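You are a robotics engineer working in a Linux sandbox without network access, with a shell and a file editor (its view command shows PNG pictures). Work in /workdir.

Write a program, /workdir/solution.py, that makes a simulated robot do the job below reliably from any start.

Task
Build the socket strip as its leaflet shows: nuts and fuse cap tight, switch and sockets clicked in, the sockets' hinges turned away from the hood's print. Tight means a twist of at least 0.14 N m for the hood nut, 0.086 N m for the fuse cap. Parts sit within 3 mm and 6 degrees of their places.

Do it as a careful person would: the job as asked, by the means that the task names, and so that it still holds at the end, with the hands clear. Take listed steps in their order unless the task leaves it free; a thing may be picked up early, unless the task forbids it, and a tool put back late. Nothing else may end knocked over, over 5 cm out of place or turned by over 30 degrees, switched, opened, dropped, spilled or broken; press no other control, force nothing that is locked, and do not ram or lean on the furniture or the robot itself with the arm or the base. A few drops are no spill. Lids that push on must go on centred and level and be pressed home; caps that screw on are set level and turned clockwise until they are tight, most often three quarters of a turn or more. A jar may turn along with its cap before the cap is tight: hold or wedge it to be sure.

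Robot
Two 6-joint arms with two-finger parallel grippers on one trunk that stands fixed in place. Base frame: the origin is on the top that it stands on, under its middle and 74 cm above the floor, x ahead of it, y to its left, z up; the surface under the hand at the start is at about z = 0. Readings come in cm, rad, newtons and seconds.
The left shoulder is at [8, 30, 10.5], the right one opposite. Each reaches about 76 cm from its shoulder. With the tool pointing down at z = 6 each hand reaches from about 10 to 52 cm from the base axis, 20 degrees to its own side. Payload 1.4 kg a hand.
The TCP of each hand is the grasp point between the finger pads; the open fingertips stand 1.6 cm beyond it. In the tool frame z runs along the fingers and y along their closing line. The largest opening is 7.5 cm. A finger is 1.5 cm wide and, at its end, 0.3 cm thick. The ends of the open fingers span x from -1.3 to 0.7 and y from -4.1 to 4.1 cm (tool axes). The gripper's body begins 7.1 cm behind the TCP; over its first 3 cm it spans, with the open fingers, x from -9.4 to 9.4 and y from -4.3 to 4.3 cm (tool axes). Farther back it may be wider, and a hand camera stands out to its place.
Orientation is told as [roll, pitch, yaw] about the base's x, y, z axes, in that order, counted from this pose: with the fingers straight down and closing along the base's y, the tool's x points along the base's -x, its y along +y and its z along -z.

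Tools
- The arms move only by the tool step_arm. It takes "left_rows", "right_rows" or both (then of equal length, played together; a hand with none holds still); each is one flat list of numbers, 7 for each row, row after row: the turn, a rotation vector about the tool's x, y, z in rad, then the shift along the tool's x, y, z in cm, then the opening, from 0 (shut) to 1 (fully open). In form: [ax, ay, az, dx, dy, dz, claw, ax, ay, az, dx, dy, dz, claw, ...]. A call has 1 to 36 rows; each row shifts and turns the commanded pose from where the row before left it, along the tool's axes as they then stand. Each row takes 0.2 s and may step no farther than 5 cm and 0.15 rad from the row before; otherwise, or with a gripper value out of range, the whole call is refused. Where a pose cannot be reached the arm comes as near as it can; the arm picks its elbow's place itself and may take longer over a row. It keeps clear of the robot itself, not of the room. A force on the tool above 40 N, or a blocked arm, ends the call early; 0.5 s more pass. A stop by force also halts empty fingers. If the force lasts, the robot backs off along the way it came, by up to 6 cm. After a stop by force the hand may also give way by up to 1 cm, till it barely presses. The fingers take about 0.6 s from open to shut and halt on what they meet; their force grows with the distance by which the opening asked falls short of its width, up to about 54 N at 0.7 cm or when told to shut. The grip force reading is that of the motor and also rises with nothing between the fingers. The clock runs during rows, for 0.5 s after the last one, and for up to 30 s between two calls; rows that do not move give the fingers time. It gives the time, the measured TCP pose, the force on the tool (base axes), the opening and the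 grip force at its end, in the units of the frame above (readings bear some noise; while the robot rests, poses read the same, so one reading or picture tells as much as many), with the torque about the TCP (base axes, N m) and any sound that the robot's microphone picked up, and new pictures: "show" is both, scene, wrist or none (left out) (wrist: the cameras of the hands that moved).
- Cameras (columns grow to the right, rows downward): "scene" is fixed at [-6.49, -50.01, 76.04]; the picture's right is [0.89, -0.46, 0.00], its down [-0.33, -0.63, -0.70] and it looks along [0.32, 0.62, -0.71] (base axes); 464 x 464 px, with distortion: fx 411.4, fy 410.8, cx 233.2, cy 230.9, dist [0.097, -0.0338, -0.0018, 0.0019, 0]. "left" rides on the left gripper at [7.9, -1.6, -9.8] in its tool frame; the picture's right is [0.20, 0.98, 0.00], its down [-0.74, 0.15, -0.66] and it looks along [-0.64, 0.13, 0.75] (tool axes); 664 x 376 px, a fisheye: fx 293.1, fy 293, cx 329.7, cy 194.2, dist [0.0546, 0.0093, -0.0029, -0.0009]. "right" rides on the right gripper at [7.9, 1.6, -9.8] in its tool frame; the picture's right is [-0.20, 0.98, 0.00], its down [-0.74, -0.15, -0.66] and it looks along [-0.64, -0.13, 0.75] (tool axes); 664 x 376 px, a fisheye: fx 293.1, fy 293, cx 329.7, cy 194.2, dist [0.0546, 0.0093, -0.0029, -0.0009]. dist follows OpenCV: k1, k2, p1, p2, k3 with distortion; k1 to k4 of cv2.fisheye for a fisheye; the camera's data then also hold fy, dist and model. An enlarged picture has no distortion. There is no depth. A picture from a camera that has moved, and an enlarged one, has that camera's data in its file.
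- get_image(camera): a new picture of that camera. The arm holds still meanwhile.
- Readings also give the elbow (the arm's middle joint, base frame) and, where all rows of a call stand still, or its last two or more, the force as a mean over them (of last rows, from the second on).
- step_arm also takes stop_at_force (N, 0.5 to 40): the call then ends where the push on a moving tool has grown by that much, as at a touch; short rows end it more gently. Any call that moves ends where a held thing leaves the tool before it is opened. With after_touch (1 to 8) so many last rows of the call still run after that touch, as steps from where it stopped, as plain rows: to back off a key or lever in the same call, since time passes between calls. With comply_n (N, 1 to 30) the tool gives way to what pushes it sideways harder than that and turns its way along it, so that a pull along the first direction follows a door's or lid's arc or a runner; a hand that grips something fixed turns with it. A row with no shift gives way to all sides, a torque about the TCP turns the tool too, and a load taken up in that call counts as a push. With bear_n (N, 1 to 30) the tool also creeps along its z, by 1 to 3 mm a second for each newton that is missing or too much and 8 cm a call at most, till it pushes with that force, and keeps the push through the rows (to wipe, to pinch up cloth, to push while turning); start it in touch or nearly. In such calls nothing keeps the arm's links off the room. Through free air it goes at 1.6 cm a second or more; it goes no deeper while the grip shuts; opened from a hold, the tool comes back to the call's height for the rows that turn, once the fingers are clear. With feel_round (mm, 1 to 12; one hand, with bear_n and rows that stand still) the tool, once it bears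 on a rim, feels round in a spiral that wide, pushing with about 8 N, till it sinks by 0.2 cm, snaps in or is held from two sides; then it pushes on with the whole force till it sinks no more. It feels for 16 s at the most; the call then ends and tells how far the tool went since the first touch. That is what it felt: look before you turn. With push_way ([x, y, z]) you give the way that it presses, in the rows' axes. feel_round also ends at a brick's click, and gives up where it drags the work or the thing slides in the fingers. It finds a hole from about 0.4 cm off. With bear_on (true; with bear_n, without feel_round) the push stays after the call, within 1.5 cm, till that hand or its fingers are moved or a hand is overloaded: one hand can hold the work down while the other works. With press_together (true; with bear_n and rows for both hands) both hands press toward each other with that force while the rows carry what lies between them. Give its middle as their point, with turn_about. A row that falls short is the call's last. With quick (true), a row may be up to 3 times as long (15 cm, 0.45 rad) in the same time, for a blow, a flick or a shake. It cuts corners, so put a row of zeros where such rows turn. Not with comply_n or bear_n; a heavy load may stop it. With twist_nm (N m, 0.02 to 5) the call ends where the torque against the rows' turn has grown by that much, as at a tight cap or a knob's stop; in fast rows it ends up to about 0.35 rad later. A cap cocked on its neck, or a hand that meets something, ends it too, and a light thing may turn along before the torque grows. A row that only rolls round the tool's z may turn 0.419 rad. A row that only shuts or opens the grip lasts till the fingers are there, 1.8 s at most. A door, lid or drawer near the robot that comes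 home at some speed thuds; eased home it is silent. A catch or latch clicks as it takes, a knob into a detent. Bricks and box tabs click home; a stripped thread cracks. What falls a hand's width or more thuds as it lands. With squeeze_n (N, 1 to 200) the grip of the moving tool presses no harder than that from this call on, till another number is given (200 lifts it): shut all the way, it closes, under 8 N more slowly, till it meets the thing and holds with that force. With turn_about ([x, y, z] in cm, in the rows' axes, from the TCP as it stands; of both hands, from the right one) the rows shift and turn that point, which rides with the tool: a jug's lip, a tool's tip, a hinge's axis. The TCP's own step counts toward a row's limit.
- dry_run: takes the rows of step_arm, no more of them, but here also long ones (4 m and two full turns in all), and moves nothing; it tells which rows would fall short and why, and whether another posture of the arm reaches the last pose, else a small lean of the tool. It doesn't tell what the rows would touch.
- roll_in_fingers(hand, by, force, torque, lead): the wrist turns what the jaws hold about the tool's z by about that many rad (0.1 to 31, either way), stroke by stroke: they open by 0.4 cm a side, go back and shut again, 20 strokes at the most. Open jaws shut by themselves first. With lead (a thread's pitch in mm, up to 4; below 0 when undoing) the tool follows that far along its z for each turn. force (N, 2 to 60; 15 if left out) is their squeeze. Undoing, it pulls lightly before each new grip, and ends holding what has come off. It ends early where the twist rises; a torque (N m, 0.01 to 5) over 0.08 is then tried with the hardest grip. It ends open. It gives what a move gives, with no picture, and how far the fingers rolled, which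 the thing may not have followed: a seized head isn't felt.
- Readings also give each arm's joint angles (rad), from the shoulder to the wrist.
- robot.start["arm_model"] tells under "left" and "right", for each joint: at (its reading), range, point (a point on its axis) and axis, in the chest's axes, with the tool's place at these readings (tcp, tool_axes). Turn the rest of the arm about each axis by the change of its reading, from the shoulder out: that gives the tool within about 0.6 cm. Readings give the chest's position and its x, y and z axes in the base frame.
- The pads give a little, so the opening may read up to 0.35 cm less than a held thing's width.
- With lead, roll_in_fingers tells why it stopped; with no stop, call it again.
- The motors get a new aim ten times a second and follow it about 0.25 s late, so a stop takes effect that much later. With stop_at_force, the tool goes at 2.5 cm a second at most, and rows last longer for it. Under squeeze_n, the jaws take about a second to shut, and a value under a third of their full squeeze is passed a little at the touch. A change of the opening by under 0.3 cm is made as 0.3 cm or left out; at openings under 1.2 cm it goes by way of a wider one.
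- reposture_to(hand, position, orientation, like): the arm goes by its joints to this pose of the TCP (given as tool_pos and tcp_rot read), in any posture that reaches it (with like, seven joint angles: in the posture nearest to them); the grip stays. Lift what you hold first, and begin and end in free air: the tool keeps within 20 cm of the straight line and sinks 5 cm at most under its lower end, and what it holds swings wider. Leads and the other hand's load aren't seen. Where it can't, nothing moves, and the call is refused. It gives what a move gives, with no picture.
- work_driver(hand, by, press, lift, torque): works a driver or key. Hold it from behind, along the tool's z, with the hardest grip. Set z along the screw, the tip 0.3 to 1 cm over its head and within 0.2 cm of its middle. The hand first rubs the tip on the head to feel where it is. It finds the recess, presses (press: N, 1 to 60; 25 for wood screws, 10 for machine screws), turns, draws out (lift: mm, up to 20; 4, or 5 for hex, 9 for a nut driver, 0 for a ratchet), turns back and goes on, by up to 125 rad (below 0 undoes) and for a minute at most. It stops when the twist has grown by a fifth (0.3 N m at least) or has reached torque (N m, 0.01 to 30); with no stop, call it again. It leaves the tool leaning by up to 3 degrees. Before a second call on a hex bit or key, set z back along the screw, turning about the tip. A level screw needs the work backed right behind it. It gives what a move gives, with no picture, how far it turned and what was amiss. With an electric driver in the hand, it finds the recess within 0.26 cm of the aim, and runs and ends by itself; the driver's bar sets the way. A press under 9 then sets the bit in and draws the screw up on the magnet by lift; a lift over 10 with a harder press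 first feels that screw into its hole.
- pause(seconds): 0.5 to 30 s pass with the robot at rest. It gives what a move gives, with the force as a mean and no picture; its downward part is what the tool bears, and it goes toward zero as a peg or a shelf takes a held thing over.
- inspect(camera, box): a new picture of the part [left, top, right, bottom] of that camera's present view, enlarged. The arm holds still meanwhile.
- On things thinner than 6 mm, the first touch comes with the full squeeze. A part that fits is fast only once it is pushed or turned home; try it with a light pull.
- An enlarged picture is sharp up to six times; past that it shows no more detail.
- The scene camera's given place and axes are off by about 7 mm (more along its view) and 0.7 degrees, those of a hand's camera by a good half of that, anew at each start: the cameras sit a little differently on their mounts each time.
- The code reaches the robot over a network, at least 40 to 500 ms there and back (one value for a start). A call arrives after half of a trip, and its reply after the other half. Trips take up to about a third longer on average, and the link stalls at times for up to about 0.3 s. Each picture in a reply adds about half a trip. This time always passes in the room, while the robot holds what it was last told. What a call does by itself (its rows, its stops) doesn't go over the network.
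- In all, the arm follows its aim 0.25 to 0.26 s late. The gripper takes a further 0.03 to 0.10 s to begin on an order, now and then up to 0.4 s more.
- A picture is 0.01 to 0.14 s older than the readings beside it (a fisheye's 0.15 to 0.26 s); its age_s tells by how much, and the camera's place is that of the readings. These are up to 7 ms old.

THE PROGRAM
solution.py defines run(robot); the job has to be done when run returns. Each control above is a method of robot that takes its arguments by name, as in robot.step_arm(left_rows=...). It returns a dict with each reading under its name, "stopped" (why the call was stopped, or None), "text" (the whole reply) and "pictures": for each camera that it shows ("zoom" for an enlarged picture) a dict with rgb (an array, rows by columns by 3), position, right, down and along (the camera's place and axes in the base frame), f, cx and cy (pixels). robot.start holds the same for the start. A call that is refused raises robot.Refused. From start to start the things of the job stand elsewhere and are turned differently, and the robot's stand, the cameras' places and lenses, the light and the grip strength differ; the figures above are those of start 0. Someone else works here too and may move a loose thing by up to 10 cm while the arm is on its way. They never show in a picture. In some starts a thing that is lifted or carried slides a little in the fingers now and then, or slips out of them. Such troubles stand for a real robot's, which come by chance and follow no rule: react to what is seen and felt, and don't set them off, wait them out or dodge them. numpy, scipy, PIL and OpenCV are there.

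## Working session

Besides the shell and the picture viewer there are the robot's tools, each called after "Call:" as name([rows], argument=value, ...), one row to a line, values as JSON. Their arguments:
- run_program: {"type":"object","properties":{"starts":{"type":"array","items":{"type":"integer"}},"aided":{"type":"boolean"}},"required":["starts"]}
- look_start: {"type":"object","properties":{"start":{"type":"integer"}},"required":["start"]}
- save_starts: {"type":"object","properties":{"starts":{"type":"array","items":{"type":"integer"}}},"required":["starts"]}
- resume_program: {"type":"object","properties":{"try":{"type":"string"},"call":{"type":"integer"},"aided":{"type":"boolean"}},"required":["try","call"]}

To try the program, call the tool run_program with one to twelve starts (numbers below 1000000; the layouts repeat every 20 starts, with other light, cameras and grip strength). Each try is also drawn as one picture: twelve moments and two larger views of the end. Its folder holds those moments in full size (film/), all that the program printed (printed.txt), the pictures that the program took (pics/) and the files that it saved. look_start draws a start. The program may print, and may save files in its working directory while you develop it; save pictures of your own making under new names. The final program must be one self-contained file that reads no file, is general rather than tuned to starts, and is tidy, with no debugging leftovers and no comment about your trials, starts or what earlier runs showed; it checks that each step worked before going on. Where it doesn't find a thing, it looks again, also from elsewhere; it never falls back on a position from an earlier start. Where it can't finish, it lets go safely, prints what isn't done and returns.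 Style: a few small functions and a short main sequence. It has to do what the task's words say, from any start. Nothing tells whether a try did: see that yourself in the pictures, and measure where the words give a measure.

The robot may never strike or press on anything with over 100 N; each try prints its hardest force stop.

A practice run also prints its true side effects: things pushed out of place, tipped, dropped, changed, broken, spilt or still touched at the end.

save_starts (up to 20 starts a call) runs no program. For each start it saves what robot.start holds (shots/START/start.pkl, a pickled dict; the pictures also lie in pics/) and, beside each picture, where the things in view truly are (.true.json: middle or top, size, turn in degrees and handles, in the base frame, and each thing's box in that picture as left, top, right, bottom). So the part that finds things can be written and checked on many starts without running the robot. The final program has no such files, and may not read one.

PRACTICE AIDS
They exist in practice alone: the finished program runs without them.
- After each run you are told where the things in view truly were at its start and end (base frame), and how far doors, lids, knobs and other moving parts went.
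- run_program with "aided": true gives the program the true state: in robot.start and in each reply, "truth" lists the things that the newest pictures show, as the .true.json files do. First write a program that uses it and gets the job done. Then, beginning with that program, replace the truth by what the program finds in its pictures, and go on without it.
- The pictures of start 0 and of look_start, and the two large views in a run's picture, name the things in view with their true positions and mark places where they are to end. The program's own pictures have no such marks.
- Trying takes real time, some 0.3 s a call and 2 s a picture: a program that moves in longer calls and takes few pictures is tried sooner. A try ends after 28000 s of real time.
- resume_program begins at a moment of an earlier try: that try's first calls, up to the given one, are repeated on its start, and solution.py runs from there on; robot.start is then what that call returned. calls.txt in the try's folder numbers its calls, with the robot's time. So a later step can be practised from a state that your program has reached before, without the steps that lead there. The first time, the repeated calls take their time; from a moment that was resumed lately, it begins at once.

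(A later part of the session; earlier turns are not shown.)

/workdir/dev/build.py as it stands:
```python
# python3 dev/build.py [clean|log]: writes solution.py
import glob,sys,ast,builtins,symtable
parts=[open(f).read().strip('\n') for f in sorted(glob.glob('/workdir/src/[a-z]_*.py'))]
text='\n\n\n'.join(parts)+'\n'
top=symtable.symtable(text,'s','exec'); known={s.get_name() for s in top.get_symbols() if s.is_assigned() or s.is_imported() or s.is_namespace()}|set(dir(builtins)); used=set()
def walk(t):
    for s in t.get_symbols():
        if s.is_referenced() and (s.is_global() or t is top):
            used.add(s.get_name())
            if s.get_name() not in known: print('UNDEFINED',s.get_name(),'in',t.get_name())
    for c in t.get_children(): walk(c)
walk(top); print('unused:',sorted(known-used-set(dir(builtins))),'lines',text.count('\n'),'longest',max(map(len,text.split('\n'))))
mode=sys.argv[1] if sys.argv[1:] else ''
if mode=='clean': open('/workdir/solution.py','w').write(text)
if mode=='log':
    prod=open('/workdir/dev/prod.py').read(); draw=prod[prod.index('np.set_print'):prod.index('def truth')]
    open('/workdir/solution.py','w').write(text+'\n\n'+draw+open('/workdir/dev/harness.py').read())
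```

```bash
cd /workdir && python3 dev/build.py log
```

```text
unused: ['_', 'run'] lines 1800 longest 130
```

Call:
run_program(starts=[121,124,125,129,132,139,127,136])

```text
start 121: the program ran to its end; ended at 176 s after 79 calls; force stops 0; side effects: none; picture: runs/036_start121/film.png
truly, at the start (base frame, cm): strip base middle [33.9, 15.4, 2.9], turned -88.0 degrees; brown bus bar middle [21.5, 36.0, 0.7], turned 18.0 degrees; green bus bar middle [49.4, 41.6, 0.7], turned 160.0 degrees; blue bus bar middle [29.7, 41.6, 0.7], turned -176.0 degrees; terminal block middle [24.0, 21.5, 0.8], turned 105.0 degrees; strip gland middle [21.6, 5.7, 1.2], turned 4.0 degrees; strip hood middle [43.3, 11.5, 1.9], turned -90.0 degrees; hood nut middle [10.4, 2.7, 0.6], turned -179.0 degrees; hood nut middle [15.5, 17.1, 0.6], turned 116.0 degrees; snap-in socket middle [41.2, -11.9, 1.8], turned 130.0 degrees; snap-in socket middle [27.1, -16.4, 1.8], turned -16.0 degrees; snap-in socket middle [50.6, 14.0, 1.8], turned 14.0 degrees; rocker switch middle [30.5, -9.0, 1.4], turned 12.0 degrees; fuse cap middle [51.7, -5.8, 0.8], turned -51.0 degrees; rail nut middle [40.3, -30.5, 0.9], turned -90.0 degrees; rail nut middle [40.3, -24.5, 0.9], turned -90.0 degrees
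truly, at the end (base frame, cm): strip base middle [33.9, 15.4, 2.9], turned -88.0 degrees; brown bus bar middle [21.5, 36.0, 0.7], turned 18.0 degrees; green bus bar middle [49.4, 41.6, 0.7], turned 160.0 degrees; blue bus bar middle [29.7, 41.6, 0.7], turned -176.0 degrees; terminal block middle [24.0, 21.5, 0.8], turned 105.0 degrees; strip gland middle [21.6, 5.7, 1.2], turned 4.0 degrees; strip hood middle [43.3, 11.5, 1.9], turned -90.0 degrees; hood nut middle [10.4, 2.7, 0.6], turned -179.0 degrees; hood nut middle [15.5, 17.1, 0.6], turned 116.0 degrees; snap-in socket middle [41.2, -11.9, 1.8], turned 130.0 degrees; snap-in socket middle [27.1, -16.4, 1.8], turned -16.0 degrees; snap-in socket middle [50.6, 14.0, 1.8], turned 14.0 degrees; rocker switch middle [30.5, -9.0, 1.4], turned 12.0 degrees; fuse cap middle [51.7, -5.8, 0.8], turned -51.0 degrees; mounting rail middle [29.8, -37.0, 0.4], turned 0.0 degrees; slide-in gland middle [33.0, -30.5, 1.2], turned -90.0 degrees
truly, parts that move: socket lid turns from 0 (shut) to 115 (open) degrees: -0 at the start, -0 to -0 on the way, -0 at the end; socket lid turns from 0 (shut) to 115 (open) degrees: -0 at the start, -0 to -0 on the way, -0 at the end; socket lid turns from 0 (shut) to 115 (open) degrees: -0 at the start, -0 to -0 on the way, -0 at the end; socket lid turns from 0 (shut) to 115 (open) degrees: -0 at the start, -0 to -0 on the way, -0 at the end
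Stopped: the base is not to be seen. Not fitted: brown bar, green bar, blue bar, gland, block, hood, nut, nut, fuse, cap, switch, socket, socket, socket

start 124: the program ran to its end; ended at 2921 s after 1240 calls; force stops 0; side effects: none; picture: runs/036_start124/film.png
truly, at the start (base frame, cm): strip base middle [31.8, 21.9, 2.9], turned -103.0 degrees; brown bus bar middle [28.2, 44.5, 0.7], turned -4.0 degrees; green bus bar middle [53.3, 39.6, 0.7], turned -93.0 degrees; blue bus bar middle [28.6, 40.4, 0.7], turned 1.0 degrees; terminal block middle [52.4, 25.7, 0.8], turned -65.0 degrees; strip gland middle [48.0, 43.9, 1.2], turned -70.0 degrees; strip hood middle [44.7, 21.4, 1.9], turned -89.0 degrees; cartridge fuse middle [41.0, 44.7, 2.0], turned -91.0 degrees; hood nut middle [19.3, -7.3, 0.6], turned -107.0 degrees; hood nut middle [49.8, 1.3, 0.6], turned 76.0 degrees; snap-in socket middle [15.8, 3.5, 1.8], turned 177.0 degrees; snap-in socket middle [40.1, -8.3, 1.8], turned 71.0 degrees; rocker switch middle [10.0, 43.6, 1.4], turned -172.0 degrees; fuse cap middle [53.6, 12.9, 0.8], turned -38.0 degrees; rail nut middle [40.3, -20.5, 0.9], turned -90.0 degrees; cover nut middle [46.3, -23.5, 0.7], turned -90.0 degrees
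truly, at the end (base frame, cm): strip base middle [32.0, 22.2, 2.9], turned -104.0 degrees; brown bus bar middle [29.1, 18.6, 1.0], turned -104.0 degrees; green bus bar middle [31.0, 18.2, 1.0], turned 76.0 degrees; blue bus bar middle [32.9, 17.7, 1.0], turned -104.0 degrees; terminal block middle [33.5, 28.2, 1.1], turned -104.0 degrees; strip gland middle [35.9, 38.2, 1.5], turned 166.0 degrees; strip hood middle [32.0, 22.2, 2.2], turned -104.0 degrees; cartridge fuse middle [41.0, 44.7, 2.0], turned -91.0 degrees; hood nut middle [35.7, 34.0, 5.1], turned -25.0 degrees; hood nut middle [49.8, 1.3, 0.6], turned 76.0 degrees; snap-in socket middle [24.6, 0.0, 1.8], turned 76.0 degrees; snap-in socket middle [15.8, 3.5, 1.8], turned 177.0 degrees; snap-in socket middle [40.1, -8.3, 1.8], turned 71.0 degrees; rocker switch middle [10.0, 43.6, 1.4], turned -172.0 degrees; fuse cap middle [53.6, 12.9, 0.8], turned -38.0 degrees; mounting rail middle [29.8, -27.0, 0.4], turned 0.0 degrees
truly, parts that move: socket lid turns from 0 (shut) to 115 (open) degrees: -0 at the start, -0 to -0 on the way, -0 at the end; socket lid turns from 0 (shut) to 115 (open) degrees: -0 at the start, -0 to -0 on the way, -0 at the end; socket lid turns from 0 (shut) to 115 (open) degrees: -0 at the start, -0 to -0 on the way, -0 at the end; socket lid turns from 0 (shut) to 115 (open) degrees: -0 at the start, -0 to -0 on the way, -0 at the end
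nut: the strip is not to be seen
nut: the strip is not to be seen
nut: the strip is not to be seen
nut: the strip is not to be seen
nut: the nut is not to be seen at its seat
Stopped: the nut could not be fitted. Not fitted: nut, nut, fuse, cap, switch, socket, socket, socket

start 125: the program ran to its end; ended at 849 s after 440 calls; force stops 0; side effects: none; picture: runs/036_start125/film.png
truly, at the start (base frame, cm): strip base middle [32.6, 12.3, 2.9], turned -96.0 degrees; brown bus bar middle [27.4, 35.1, 0.7], turned 22.0 degrees; green bus bar middle [53.5, 37.8, 0.7], turned 92.0 degrees; blue bus bar middle [53.5, 13.2, 0.7], turned 91.0 degrees; terminal block middle [28.9, 43.2, 0.8], turned 63.0 degrees; strip gland middle [18.1, 7.3, 1.2], turned 61.0 degrees; strip hood middle [45.3, 10.7, 1.9], turned -86.0 degrees; cartridge fuse middle [46.2, 30.8, 2.0], turned -85.0 degrees; hood nut middle [22.5, -17.4, 0.6], turned 30.0 degrees; hood nut middle [24.1, 14.3, 0.6], turned 106.0 degrees; snap-in socket middle [12.8, -8.2, 1.8], turned 77.0 degrees; snap-in socket middle [51.4, -14.7, 1.8], turned -39.0 degrees; snap-in socket middle [33.3, -13.9, 1.8], turned 74.0 degrees; rocker switch middle [26.4, -11.8, 1.4], turned 78.0 degrees; fuse cap middle [19.1, 21.7, 0.8], turned 51.0 degrees; rail nut middle [40.3, -30.5, 0.9], turned -90.0 degrees
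truly, at the end (base frame, cm): 
truly, parts that move: socket lid turns from 0 (shut) to 115 (open) degrees: -0 at the start, -0 to -0 on the way, -0 at the end
brown bar: the brown bar does not drop into its slots
hood: the hood does not enter its seat
hood: the base is not to be seen
hood: the arm was stopped on its way
hood: the arm was stopped on its way
hood: the arm was stopped on its way
Stopped: the hood could not be fitted. Not fitted: hood, nut, nut, fuse, cap, switch, socket, socket, socket

start 129: the program ran to its end; ended at 514 s after 247 calls; force stops 0; side effects: st brown is still touched; picture: runs/036_start129/film.png
truly, at the start (base frame, cm): strip base middle [33.6, 31.6, 2.9], turned -95.0 degrees; brown bus bar middle [35.7, 61.9, 0.7], turned 108.0 degrees; green bus bar middle [13.2, 49.1, 0.7], turned 81.0 degrees; blue bus bar middle [30.2, 52.0, 0.7], turned 4.0 degrees; terminal block middle [12.1, 37.2, 0.8], turned -1.0 degrees; strip gland middle [45.7, 59.7, 1.2], turned 39.0 degrees; strip hood middle [46.5, 26.1, 1.9], turned -97.0 degrees; hood nut middle [22.6, 42.3, 0.6], turned -72.0 degrees; hood nut middle [12.0, 23.0, 0.6], turned 19.0 degrees; snap-in socket middle [13.6, 5.9, 1.8], turned -166.0 degrees; snap-in socket middle [22.6, 6.3, 1.8], turned -55.0 degrees; snap-in socket middle [22.0, 33.0, 1.8], turned 90.0 degrees; rocker switch middle [18.5, 24.5, 1.4], turned 132.0 degrees; fuse cap middle [33.0, 9.0, 0.8], turned -81.0 degrees; breaker box cover middle [45.2, -34.0, 3.8], turned -90.0 degrees; scrap tray middle [22.8, 72.0, 1.8], turned -90.0 degrees
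truly, at the end (base frame, cm): strip base middle [31.2, 30.6, 2.9], turned -95.0 degrees; brown bus bar middle [29.0, 35.1, 19.4], turned 14.0 degrees; green bus bar middle [13.2, 49.1, 0.7], turned 81.0 degrees; blue bus bar middle [30.2, 52.0, 0.7], turned 4.0 degrees; terminal block middle [12.1, 37.2, 0.8], turned -1.0 degrees; strip gland middle [45.7, 59.7, 1.2], turned 39.0 degrees; strip hood middle [46.5, 26.1, 1.9], turned -97.0 degrees; cartridge fuse middle [43.6, 49.7, 2.0], turned -78.0 degrees; hood nut middle [22.6, 42.3, 0.6], turned -72.0 degrees; hood nut middle [12.0, 23.0, 0.6], turned 19.0 degrees; snap-in socket middle [13.6, 5.9, 1.8], turned -166.0 degrees; snap-in socket middle [22.6, 6.3, 1.8], turned -55.0 degrees; snap-in socket middle [22.0, 33.0, 1.8], turned 90.0 degrees; rocker switch middle [18.5, 24.5, 1.4], turned 132.0 degrees; fuse cap middle [33.0, 9.0, 0.8], turned -81.0 degrees; socket lid middle [22.2, 33.0, 3.5], turned to -0.0 degrees (shut 0.0, open 115.0)
truly, parts that move: socket lid turns from 0 (shut) to 115 (open) degrees: -0 at the start, -0 to -0 on the way, -0 at the end; socket lid turns from 0 (shut) to 115 (open) degrees: -0 at the start, -0 to -0 on the way, -0 at the end; socket lid turns from 0 (shut) to 115 (open) degrees: -0 at the start, -0 to -0 on the way, -0 at the end
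brown bar: the left hand does not get to its grip
brown bar: the brown bar does not drop into its slots
brown bar: the brown bar does not drop into its slots
brown bar: the brown bar does not drop into its slots
brown bar: the brown bar does not drop into its slots
Stopped: the brown bar could not be fitted. Not fitted: brown bar, green bar, blue bar, gland, block, hood, nut, nut, fuse, cap, switch, socket, socket, socket

start 132: the program ran to its end; ended at 587 s after 271 calls; force stops 0; side effects: none; picture: runs/036_start132/film.png
truly, at the start (base frame, cm): strip base middle [31.0, 28.4, 2.9], turned 106.0 degrees; brown bus bar middle [28.8, 55.5, 0.7], turned 0.0 degrees; green bus bar middle [42.6, 60.1, 0.7], turned -6.0 degrees; blue bus bar middle [16.6, 52.7, 0.7], turned -71.0 degrees; terminal block middle [30.3, 50.9, 0.8], turned 32.0 degrees; strip gland middle [9.6, 45.4, 1.2], turned -16.0 degrees; strip hood middle [43.3, 31.5, 1.9], turned -90.0 degrees; cartridge fuse middle [41.6, 51.1, 2.0], turned -104.0 degrees; hood nut middle [53.3, 27.9, 0.6], turned -160.0 degrees; hood nut middle [53.6, 19.1, 0.6], turned -82.0 degrees; snap-in socket middle [17.6, 31.8, 1.8], turned 159.0 degrees; snap-in socket middle [14.0, 20.0, 1.8], turned -178.0 degrees; snap-in socket middle [30.8, 6.8, 1.8], turned -105.0 degrees; rocker switch middle [12.1, 6.5, 1.4], turned -91.0 degrees; fuse cap middle [47.4, 11.9, 0.8], turned 152.0 degrees; breaker box cover middle [45.2, -34.0, 3.8], turned -90.0 degrees
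truly, at the end (base frame, cm): strip base middle [31.1, 28.9, 2.9], turned 107.0 degrees; brown bus bar middle [31.8, 33.4, 1.0], turned -73.0 degrees; green bus bar middle [29.9, 32.9, 1.0], turned -73.0 degrees; blue bus bar middle [27.9, 32.3, 1.0], turned 107.0 degrees; terminal block middle [32.9, 22.9, 1.1], turned -73.0 degrees; strip gland middle [35.8, 13.1, 1.5], turned 17.0 degrees; strip hood middle [31.1, 28.9, 2.2], turned 107.0 degrees; cartridge fuse middle [41.6, 51.1, 2.0], turned -104.0 degrees; hood nut middle [53.3, 27.9, 0.6], turned -160.0 degrees; hood nut middle [53.6, 19.1, 0.6], turned -82.0 degrees; snap-in socket middle [17.6, 31.8, 1.8], turned 159.0 degrees; snap-in socket middle [14.0, 20.0, 1.8], turned -178.0 degrees; snap-in socket middle [30.8, 6.8, 1.8], turned -105.0 degrees; rocker switch middle [12.1, 6.5, 1.4], turned -91.0 degrees; fuse cap middle [47.4, 11.9, 0.8], turned 152.0 degrees; socket lid middle [17.7, 31.9, 3.5], turned to -0.0 degrees (shut 0.0, open 115.0)
truly, parts that move: socket lid turns from 0 (shut) to 115 (open) degrees: -0 at the start, -0 to -0 on the way, -0 at the end
nut: no hand can take the nut
nut: no hand can take the nut
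nut: the left hand does not get to its grip
nut: no hand can take the nut
nut: no hand can take the nut
Stopped: the nut could not be fitted. Not fitted: nut, nut, fuse, cap, switch, socket, socket, socket

start 139: the program ran to its end; ended at 1586 s after 760 calls; force stops 0; side effects: cage lamp leaflet was pushed out of place; picture: runs/036_start139/film.png
truly, at the start (base frame, cm): strip base middle [26.6, 6.3, 2.9], turned -90.0 degrees; brown bus bar middle [23.1, 30.9, 0.7], turned -3.0 degrees; green bus bar middle [26.0, 35.2, 0.7], turned 0.0 degrees; blue bus bar middle [5.0, 16.2, 0.7], turned 154.0 degrees; terminal block middle [17.3, 0.0, 0.8], turned -137.0 degrees; strip gland middle [45.6, 4.1, 1.2], turned 111.0 degrees; strip hood middle [38.3, 6.5, 1.9], turned -90.0 degrees; cartridge fuse middle [47.4, 27.9, 2.0], turned -73.0 degrees; hood nut middle [14.9, 19.0, 0.6], turned -85.0 degrees; hood nut middle [7.8, -0.6, 0.6], turned -134.0 degrees; snap-in socket middle [18.5, -22.4, 1.8], turned 177.0 degrees; snap-in socket middle [16.2, -13.9, 1.8], turned -93.0 degrees; snap-in socket middle [45.0, -17.8, 1.8], turned 146.0 degrees; rocker switch middle [41.4, 25.6, 1.4], turned 100.0 degrees; fuse cap middle [20.0, 9.5, 0.8], turned -175.0 degrees; rail nut middle [35.3, -29.5, 0.9], turned -90.0 degrees
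truly, at the end (base frame, cm): strip base middle [1.6, 15.9, 2.9], turned -54.0 degrees; brown bus bar middle [2.1, 11.2, 1.3], turned -51.0 degrees; green bus bar middle [4.0, 12.5, 1.0], turned -54.0 degrees; blue bus bar middle [5.6, 13.6, 1.0], turned 126.0 degrees; terminal block middle [17.3, 0.0, 0.8], turned -137.0 degrees; strip gland middle [45.6, 4.1, 1.2], turned 111.0 degrees; strip hood middle [38.3, 6.5, 1.9], turned -90.0 degrees; cartridge fuse middle [47.4, 27.9, 2.0], turned -73.0 degrees; hood nut middle [14.9, 19.0, 0.6], turned -85.0 degrees; hood nut middle [7.8, -0.6, 0.6], turned -134.0 degrees; snap-in socket middle [18.5, -22.4, 1.8], turned 177.0 degrees; snap-in socket middle [16.2, -13.9, 1.8], turned -93.0 degrees; snap-in socket middle [45.0, -17.8, 1.8], turned 146.0 degrees; rocker switch middle [41.4, 25.6, 1.4], turned 100.0 degrees; fuse cap middle [20.0, 9.5, 0.8], turned -175.0 degrees; slide-in gland middle [28.0, -35.5, 1.2], turned -90.0 degrees
truly, parts that move: socket lid turns from 0 (shut) to 115 (open) degrees: -0 at the start, -0 to -0 on the way, -0 at the end
brown bar: the brown bar does not drop into its slots
brown bar: the left hand does not get to its grip
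blue bar: the right hand does not get to its grip
gland: the left hand does not get to its grip
gland: the gland is not to be seen in the fingers
gland: the base is not to be seen
gland: the base is not to be seen
gland: the base is not to be seen
Stopped: the gland could not be fitted. Not fitted: gland, block, hood, nut, nut, fuse, cap, switch, socket, socket, socket

start 127: the program ran to its end; ended at 170 s after 72 calls; force stops 0; side effects: none; picture: runs/036_start127/film.png
truly, at the start (base frame, cm): strip base middle [32.5, 13.1, 2.9], turned -96.0 degrees; brown bus bar middle [36.0, 41.4, 0.7], turned -119.0 degrees; green bus bar middle [49.3, 40.1, 0.7], turned 13.0 degrees; blue bus bar middle [21.2, 34.0, 0.7], turned 13.0 degrees; terminal block middle [13.4, -5.4, 0.8], turned -16.0 degrees; strip gland middle [22.5, 19.8, 1.2], turned 58.0 degrees; strip hood middle [44.2, 10.9, 1.9], turned -89.0 degrees; cartridge fuse middle [44.4, 30.7, 2.0], turned -100.0 degrees; hood nut middle [18.1, 3.5, 0.6], turned 54.0 degrees; hood nut middle [20.0, 12.6, 0.6], turned 119.0 degrees; snap-in socket middle [38.8, -9.7, 1.8], turned -167.0 degrees; snap-in socket middle [53.1, -17.9, 1.8], turned 68.0 degrees; snap-in socket middle [1.8, -11.6, 1.8], turned -110.0 degrees; rocker switch middle [16.4, -13.0, 1.4], turned 53.0 degrees; fuse cap middle [47.4, -11.4, 0.8], turned -54.0 degrees; fuse block middle [44.4, 30.7, 0.7], turned -100.0 degrees
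truly, at the end (base frame, cm): strip base middle [32.5, 13.1, 2.9], turned -96.0 degrees; brown bus bar middle [36.0, 41.4, 0.7], turned -119.0 degrees; green bus bar middle [49.3, 40.1, 0.7], turned 13.0 degrees; blue bus bar middle [21.2, 34.0, 0.7], turned 13.0 degrees; terminal block middle [13.4, -5.4, 0.8], turned -16.0 degrees; strip gland middle [22.5, 19.8, 1.2], turned 58.0 degrees; strip hood middle [44.2, 10.9, 1.9], turned -89.0 degrees; cartridge fuse middle [44.4, 30.7, 2.0], turned -100.0 degrees; hood nut middle [18.1, 3.5, 0.6], turned 54.0 degrees; hood nut middle [20.0, 12.6, 0.6], turned 119.0 degrees; snap-in socket middle [38.8, -9.7, 1.8], turned -167.0 degrees; snap-in socket middle [53.1, -17.9, 1.8], turned 68.0 degrees; snap-in socket middle [1.8, -11.6, 1.8], turned -110.0 degrees; rocker switch middle [16.4, -13.0, 1.4], turned 53.0 degrees; fuse cap middle [47.4, -11.4, 0.8], turned -54.0 degrees; mounting rail middle [29.8, -37.0, 0.4], turned 0.0 degrees
truly, parts that move: socket lid turns from 0 (shut) to 115 (open) degrees: -0 at the start, -0 to -0 on the way, -0 at the end
Stopped: the base is not to be seen. Not fitted: brown bar, green bar, blue bar, gland, block, hood, nut, nut, fuse, cap, switch, socket, socket, socket

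start 136: the program ran to its end; ended at 6 s after 6 calls; force stops 0; side effects: none; picture: runs/036_start136/film.png
truly, at the start (base frame, cm): strip base middle [30.7, 11.8, 2.9], turned -91.0 degrees; brown bus bar middle [21.5, 33.3, 0.7], turned -21.0 degrees; green bus bar middle [40.8, 38.2, 0.7], turned -176.0 degrees; blue bus bar middle [39.0, 41.1, 0.7], turned -3.0 degrees; terminal block middle [52.5, 7.6, 0.8], turned 120.0 degrees; strip gland middle [23.4, 22.8, 1.2], turned -38.0 degrees; strip hood middle [43.1, 12.5, 1.9], turned -100.0 degrees; cartridge fuse middle [43.1, 33.7, 2.0], turned -97.0 degrees; hood nut middle [9.9, 15.8, 0.6], turned 95.0 degrees; hood nut middle [14.7, 4.3, 0.6], turned -54.0 degrees; snap-in socket middle [22.0, 6.9, 1.8], turned -106.0 degrees; snap-in socket middle [26.2, -14.2, 1.8], turned -3.0 degrees; snap-in socket middle [36.1, -16.0, 1.8], turned -74.0 degrees; rocker switch middle [23.6, -6.8, 1.4], turned -40.0 degrees; fuse cap middle [44.0, -15.5, 0.8], turned -16.0 degrees; rail nut middle [40.3, -30.5, 0.9], turned -90.0 degrees
truly, at the end (base frame, cm): strip base middle [30.7, 11.8, 2.9], turned -91.0 degrees; brown bus bar middle [21.5, 33.3, 0.7], turned -21.0 degrees; green bus bar middle [40.8, 38.2, 0.7], turned -176.0 degrees; blue bus bar middle [39.0, 41.1, 0.7], turned -3.0 degrees; terminal block middle [52.5, 7.6, 0.8], turned 120.0 degrees; strip gland middle [23.4, 22.8, 1.2], turned -38.0 degrees; strip hood middle [43.1, 12.5, 1.9], turned -100.0 degrees; cartridge fuse middle [43.1, 33.7, 2.0], turned -97.0 degrees; hood nut middle [9.9, 15.8, 0.6], turned 95.0 degrees; hood nut middle [14.7, 4.3, 0.6], turned -54.0 degrees; snap-in socket middle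 [22.0, 6.9, 1.8], turned -106.0 degrees; snap-in socket middle [26.2, -14.2, 1.8], turned -3.0 degrees; snap-in socket middle [36.1, -16.0, 1.8], turned -74.0 degrees; rocker switch middle [23.6, -6.8, 1.4], turned -40.0 degrees; fuse cap middle [44.0, -15.5, 0.8], turned -16.0 degrees; mounting rail middle [29.8, -37.0, 0.4], turned 0.0 degrees
Stopped: the left camera does not show its fingers. Not fitted: brown bar, green bar, blue bar, gland, block, hood, nut, nut, fuse, cap, switch, socket, socket, socket
```

```bash
cd /workdir; ls; ls src dev runs | head -150
```

```text
dev
pics
runs
shots
solution.py
src
start0
dev:
__pycache__
armfit.py
build.py
det.py
env.py
exp.py
exp2.py
exp_cage.py
fake.py
harness.py
lib0.py
mock.py
models.py
mont.py
old
plan_all.py
prod.py
rect.py
replay.py
survey.py

runs:
002_start1
003_start1
004_start1
005_start2
005_start9
006_start1
007_start1
008_start1
009_start1
010_start12
010_start13
010_start8
010_start9
011_start3
012_start3
013_start0
013_start12
013_start17
013_start19
013_start2
013_start5
013_start7
013_start9
014_start0
014_start6
014_start8
015_start19
016_start0
016_start6
016_start8
017_start6
017_start8
018_start0
018_start6
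018_start8
019_start1
019_start6
019_start8
020_start4
020_start6
020_start8
021_start4
021_start6
021_start8
022_start4
022_start6
022_start8
023_start4
023_start6
023_start8
024_start4
024_start6
024_start8
025_start1
025_start3
025_start4
025_start6
025_start8
026_start1
026_start3
026_start4
026_start6
026_start8
027_start1
027_start3
027_start4
027_start6
028_start1
028_start4
028_start6
029_start10
029_start14
029_start15
029_start3
030_start10
030_start14
030_start15
030_start3
031_start15
032_start3
033_start15
034_start3
035_start101
035_start104
035_start105
035_start109
035_start112
035_start119
036_start121
036_start124
036_start125
036_start127
036_start129
036_start132
036_start136
036_start139

src:
a_geometry.py
b_solids.py
c_shapes.py
d_vision.py
e_arm.py
f_parts.py
g_top.py
h_scene.py
i_motion.py
j_plan.py
k_search.py
l_work.py
m_fit.py
n_fasten.py
o_main.py
```

```bash
cd /workdir; cat src/a_*.py src/b_*.py src/c_*.py
```

```text
import contextlib
import functools
import itertools
from collections import namedtuple

import cv2
import numpy as np
from scipy.spatial import ConvexHull
from scipy.spatial.transform import Rotation

# ---------------------------------------------------------------- geometry

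inv = np.linalg.inv
norm = np.linalg.norm


def pose(position=(0, 0, 0), turn=(0, 0, 0)):
    """A 4 x 4 pose from a position and a rotation vector or matrix."""
    out, turn = np.eye(4), np.asarray(turn, float)
    out[:3, :3] = turn if turn.ndim == 2 else cv2.Rodrigues(turn)[0]
    out[:3, 3] = position
    return out


def shift(x=0.0, y=0.0, z=0.0):
    return pose((x, y, z))


def spin(x=0.0, y=0.0, z=0.0):
    """A turn whose rotation vector is given in degrees."""
    return pose(turn=np.radians([x, y, z]))


def twist(frame):
    """Position and rotation vector of a pose, as six numbers."""
    return np.r_[frame[:3, 3], Rotation.from_matrix(frame[:3, :3]).as_rotvec()]


def apply(frame, points):
    return np.asarray(points, float) @ frame[:3, :3].T + frame[:3, 3]


def heading(frame):
    return np.degrees(np.arctan2(frame[1, 0], frame[0, 0]))


def wrap(degrees):
    return (degrees + 180) % 360 - 180
# ---------------------------------------------------------------- solid models

Solid = namedtuple("Solid", "points colour hole", defaults=[False])


def box(xs, ys, zs, colour):
    return Solid(np.array(list(itertools.product(xs, ys, zs)), float), colour)


def lathe(profile, colour, at=(0, 0), sides=28):
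    """The solid that (radius, height) pairs sweep round an upright axis."""
    angles = np.arange(sides) * 2 * np.pi / sides
    return Solid(np.array([(at[0] + r * np.cos(a), at[1] + r * np.sin(a), z)
                           for r, z in profile for a in angles]), colour)


def disc(radius, zs, colour, at=(0, 0), sides=28):
    return lathe([(radius, z) for z in zs], colour, at, sides)


def moved(frame, solid):
    return solid._replace(points=apply(frame, solid.points))


def hole(solid):
    return solid._replace(hole=True)


def both(value):
    return -value, value


class Shape:
    """Convex solids with their edges and a ray caster. A hole is cut out of the solids before it."""

    def __init__(self, solids):
        self.solids = solids
        self.points = np.vstack([solid.points for solid in solids])
        planes, owner, edges, first = [], [], [], 0
        for index, solid in enumerate(solids):
            hull = ConvexHull(solid.points)
            faces = hull.equations
            same = (faces[:, :3] @ faces[:, :3].T > 1 - 1e-7).argmax(1)
            kept, face = np.unique(same, return_inverse=True)
            for i, neighbours in enumerate(hull.neighbors):
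                for corner, j in enumerate(neighbours):
                    if face[i] < face[j]:
                        ends = first + np.delete(hull.simplices[i], corner)
                        edges.append([*ends, len(planes) + face[i], len(planes) + face[j]])
            planes += list(faces[kept])
            owner += [index] * len(kept)
            first += len(solid.points)
        self.planes, self.owner, self.edges = np.array(planes), np.array(owner), np.array(edges)
        self.starts = np.searchsorted(self.owner, np.arange(len(solids)))
        self.holes = np.array([solid.hole for solid in solids])
        self.colours = np.array([solid.colour for solid in solids], float)

    def cast(self, frame, eye, rays):
        """Depth and shaded colour that each ray from the eye meets, the shape being at frame."""
        eye, rays = apply(inv(frame), eye), (rays @ frame[:3, :3]).astype(np.float32)
        rate = rays @ self.planes[:, :3].T.astype(np.float32)
        rate[rate == 0] = 1e-9
        depth = -(self.planes @ np.r_[eye, 1]).astype(np.float32) / rate
        enter = np.maximum.reduceat(np.where(rate < 0, depth, 0), self.starts, axis=1)
        leave = np.minimum.reduceat(np.where(rate > 0, depth, 1e6), self.starts, axis=1)
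        met, wall = enter.copy(), np.tile(np.arange(len(self.solids)), (len(rays), 1))
        for h in np.flatnonzero(self.holes):
            inside = (met[:, :h] > enter[:, [h]] - 1e-3) & (met[:, :h] < leave[:, [h]])
            met[:, :h], wall[:, :h] = np.where(inside, leave[:, [h]], met[:, :h]), np.where(inside, h, wall[:, :h])
        met[(met > leave - 1e-3) | self.holes] = 1e6
        rows, nearest = np.arange(len(rays)), met.argmin(1)
        met, wall = met[rows, nearest], wall[rows, nearest]
        face = np.where(self.owner == wall[:, None], np.abs(depth - met[:, None]), 1e9).argmin(1)
        upward = np.clip(self.planes[face, :3] @ frame[2, :3], 0, 1)
        return met, self.colours[wall] * (0.62 + 0.38 * upward[:, None])

    def drawn_edges(self, eye):
        """Point numbers of the edges that are creases or outlines for an eye in the shape's frame."""
        one, other = self.planes[self.edges[:, 2]], self.planes[self.edges[:, 3]]
        sees_one, sees_other = one @ np.r_[eye, 1] > 0, other @ np.r_[eye, 1] > 0
        crease = (one[:, :3] * other[:, :3]).sum(1) < 0.8
        return self.edges[(sees_one != sees_other) | (crease & sees_one), :2]

    def distance(self, points):
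        """About how far each point, in the shape's frame, is outside it."""
        heights = np.maximum.reduceat(points @ self.planes[:, :3].T + self.planes[:, 3], self.starts, axis=1)
        return heights[:, ~self.holes].min(1)

    def wire(self):
        """Points along the edges."""
        ends = self.points[self.edges[:, :2]]
        points = [ends[:, 0] + share * (ends[:, 1] - ends[:, 0]) for share in np.linspace(0, 1, 7)]
        return np.unique(np.vstack(points).round(2), axis=0)

    def gap(self, points, most):
        """The least distance of any of the points, if it is under the most."""
        near = ((points > self.points.min(0) - most) & (points < self.points.max(0) + most)).all(1)
        return self.distance(points[near]).min(initial=most)
# ---------------------------------------------------------------- the shapes of the kit (cm)
# The strip's x runs from the gland's end to the sockets' end; the hood's print is on its -y side.

MAT, GREY, FLOOR = (122, 134, 124), (110, 114, 117), (90, 94, 97)
BLACK, WHITE, STEEL, DARK = (46, 46, 46), (208, 206, 197), (290, 290, 285), (52, 51, 48)
BROWN, GREEN, BLUE, NAVY = (112, 68, 42), (54, 126, 54), (50, 74, 155), (46, 58, 147)
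BRASS, ORANGE, RED, YELLOW = (190, 145, 50), (225, 110, 52), (198, 46, 38), (218, 175, 38)
WOOD, GLASS, NICKEL, SHADE = (155, 118, 76), (235, 222, 205), (190, 186, 180), (10, 10, 10)

STUDS, TUBE, SWITCH_X, SOCKET_XS = (-13.0, 14.0), -9.4, -6.2, (-1.4, 4.2, 9.8)
LANES = {"brown": (-2, BROWN), "green": (0, GREEN), "blue": (2, BLUE)}


def base_shape():
    solids = [box((-16.1, 16.05), both(3.25), (0.05, 0.3), FLOOR), box((15.85, 16.15), both(3.35), (0, 0.9), GREY),
              disc(0.7, (0.3, 5.03), BLACK, (TUBE, 0)), disc(0.36, (5.02, 5.032), SHADE, (TUBE, 0), 20)]
    for side in (-1, 1):
        solids += [box(xs, np.multiply(side, ys), zs, GREY) for xs, ys, zs in [
            (both(16.15), (3.05, 3.35), (0, 0.9)), ((-16.15, -15.85), (1.4, 3.35), (0, 0.9)),
            ((-15.38, -14.62), (1.35, 1.55), (0.3, 2.1)), ((-15.38, -15.19), (1, 1.55), (0.3, 2.1)),
            ((-14.81, -14.62), (1, 1.55), (0.3, 2.1)), ((-7.32, -5.08), (1.95, 2.12), (0.3, 0.8))]]
        solids.append(box((SWITCH_X + 0.95 * side, SWITCH_X + 1.12 * side), both(2.12), (0.3, 0.8), GREY))
    for x in STUDS:
        solids += [disc(0.6, (0.3, 3.78), GREY, (x, 0), 20),
                   lathe([(0.25, 3.78), (0.25, 5.65), (0.12, 5.8)], STEEL, (x, 0), 14)]
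    for y, colour in LANES.values():
        solids.append(box((-1, 9.4), (y - 0.3, y + 0.3), (0.29, 0.303), colour))
        for end, wall, mouth in ((-3.81, -3.64, -2.4), (12.21, 12.04, 10.8)):
            solids.append(box((end, wall), (y - 0.52, y + 0.52), (0.3, 0.88), GREY))
            solids += [box((end, mouth), (y + 0.35 * side, y + 0.52 * side), (0.3, 0.88), GREY) for side in (-1, 1)]
    return Shape(solids)


def hood_shape():
    plate = (3.6, 3.8)
    holes = [disc(0.315, plate, NICKEL, (x, 0), 16) for x in STUDS]
    holes += [disc(1.84, plate, NICKEL, (x, 0), 40) for x in SOCKET_XS]
    holes += [disc(0.75, plate, NICKEL, (TUBE, 0), 24), box((-15.8, -15.5), both(0.99), (0, 2.2), NICKEL),
              box((SWITCH_X - 1.04, SWITCH_X + 1.04), both(1.435), plate, NICKEL)]
    return Shape([box(both(15.5), both(2.7), (0.1, 3.602), (60, 62, 58)),
                  box(both(15.8), both(3), (0, 3.8), WHITE), *map(hole, holes)])


def bar_shape(colour):
    clips = [box((x - 0.38, x + 0.38), both(0.18), (1.1, 1.38), BRASS) for x in (-5.6, 0, 5.6)]
    return Shape([box(both(7.8), both(0.295), (0, 1.1), colour), box(both(7.4), both(0.05), (1.1, 1.25), BRASS), *clips])


def block_shape():
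    screws = [lathe([(0.257, 1.47), (0.18, 1.49)], WHITE, (x, y), 12) for x in both(0.4) for y in (-1.21, 0, 1.21)]
    return Shape([box(both(0.893), both(1.895), (0, 1.47), ORANGE), *screws])


def gland_shape():
    turned = [disc(0.89, (0.13, 0.85), BLACK), moved(spin(z=30), disc(1.385, (0.85, 1.75), BLACK, sides=6)),
              lathe([(1.134, 1.75), (1.02, 2.37), (0.63, 2.75)], BLACK)]
    return Shape([box(both(0.13), both(1.29), (0, 2.4), BLACK),
                  *(moved(shift(z=1.2) @ spin(y=-90), solid) for solid in turned)])


def nut_shape():
    return Shape([disc(1.05, (0, 1.2), BLACK), disc(0.28, (1.19, 1.202), SHADE, sides=16)])


def cap_shape():
    return Shape([disc(0.97, (0, 1.6), YELLOW)])


def fuse_shape():
    return Shape([disc(0.29, (0.65, 2.55), GLASS, sides=16),
                  disc(0.3, (2.55, 3.2), NICKEL, sides=16), disc(0.3, (0, 0.65), NICKEL, sides=16)])


def holder_shape():
    return Shape([box(both(1.78), both(1.78), (0, 1.38), WOOD)])


def switch_shape():
    rocker = [Solid(np.array([(x, y, z) for x in both(0.895) for y, z in ((0, 2), (end, 2), (0, 2.42), (end, top))]), RED)
              for end, top in ((-1.2, 2.43), (1.2, 2.66))]
    return Shape([box(both(0.975), both(1.39), (0, 1.78), BLACK), box(both(1.25), both(1.65), (1.78, 2), BLACK), *rocker])


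def socket_shape():
    """The lid's hinge is on the +y side."""
    corners = [disc(0.49, (2.33, 2.65), NAVY, (x, y), 12).points for x in both(2.01) for y in both(2.01)]
    return Shape([Solid(np.vstack(corners), NAVY), disc(1.79, (1, 2.33), BLACK),
                  lathe([(2.175, 2.65), (2.175, 3.6), (1.85, 3.73)], NAVY, sides=36),
                  box(both(0.79), (2.03, 2.63), (3.27, 3.63), NAVY), box(both(0.81), (-2.68, -1.9), (3.28, 3.43), NAVY),
                  *(box((0.89 * side, 1.11 * side), (2, 2.62), (2.65, 3.57), NAVY) for side in (-1, 1)),
                  *(hole(disc(0.2, (2.33, 2.65), NAVY, (x, y), 10)) for x in both(1.9) for y in both(1.9))])


def board(x, ys, z):
    """A leaflet that leans back by 30 degrees from its lower edge."""
    return Solid(np.array([(x + dx, y, z + dz) for y in ys for dx, dz in ((0, 0), (17.3, 0), (17.3, 30))]), WHITE)


def workplace_shapes():
    """The leaflet on its foot, the middle of whose front is the origin, and what stands to the left and right."""
    solids = [box((0, 20), both(21.6), (0, 2.8), WOOD), board(0.5, both(21), 2.8),
              board(-11.3, (36.8, 80), 0), box((-38.5, -24.5), (36, 49.5), (0, 4), YELLOW),
              box((-35, -7), (-60, -35), (0, 2.5), GREY), box((0, 20), (-80, -44), (0, 9), WOOD)]
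    return [Shape([solid]) for solid in solids]


def mount_shapes():
    """The robot's pole and the plates under its arms."""
    return [Shape([disc(4.9, (0, 8), DARK, sides=12), disc(2.5, (8, 50), DARK, sides=8)]),
            *(Shape([box((2.4, 9.4), (y - 10, y + 10), (0, 0.4), DARK)]) for y in both(30))]


FINGERTIP = 1.6
FINGER = [(FINGERTIP, 0.5, -0.45, 0, 0.33), (-0.825, 0.44, -2.68, 0.055, 0.76), (-5, 0.65, -6.65, 0.39, 2.24)]


@functools.lru_cache(None)
def finger_shape(width):
    """Both fingers in the tool's frame; FINGER lists cuts as z, front x, back x, inner y and outer y."""
    return Shape([Solid(np.array([(x, side * (width / 2 + y), z) for z, front, back, inner, outer in cuts
                                  for x, y in ((front, inner), (front, outer), (back, inner), (back, inner + 0.25))]), DARK)
                  for side in (-1, 1) for cuts in (FINGER[:2], FINGER[1:])])


@functools.lru_cache(None)
def hand_shape(width):
    """The fingers with the gripper's body and camera."""
    fingers = finger_shape(width).solids
    roots = [solid.points[solid.points[:, 2] < -4] for solid in fingers]
    neck = Solid(np.vstack([*roots, box((-9.4, 1), both(4.3), [-7.1], DARK).points]), DARK)
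    return Shape([*fingers, neck, box((-9.4, 10.5), both(4.3), (-12, -7.1), DARK)])
```

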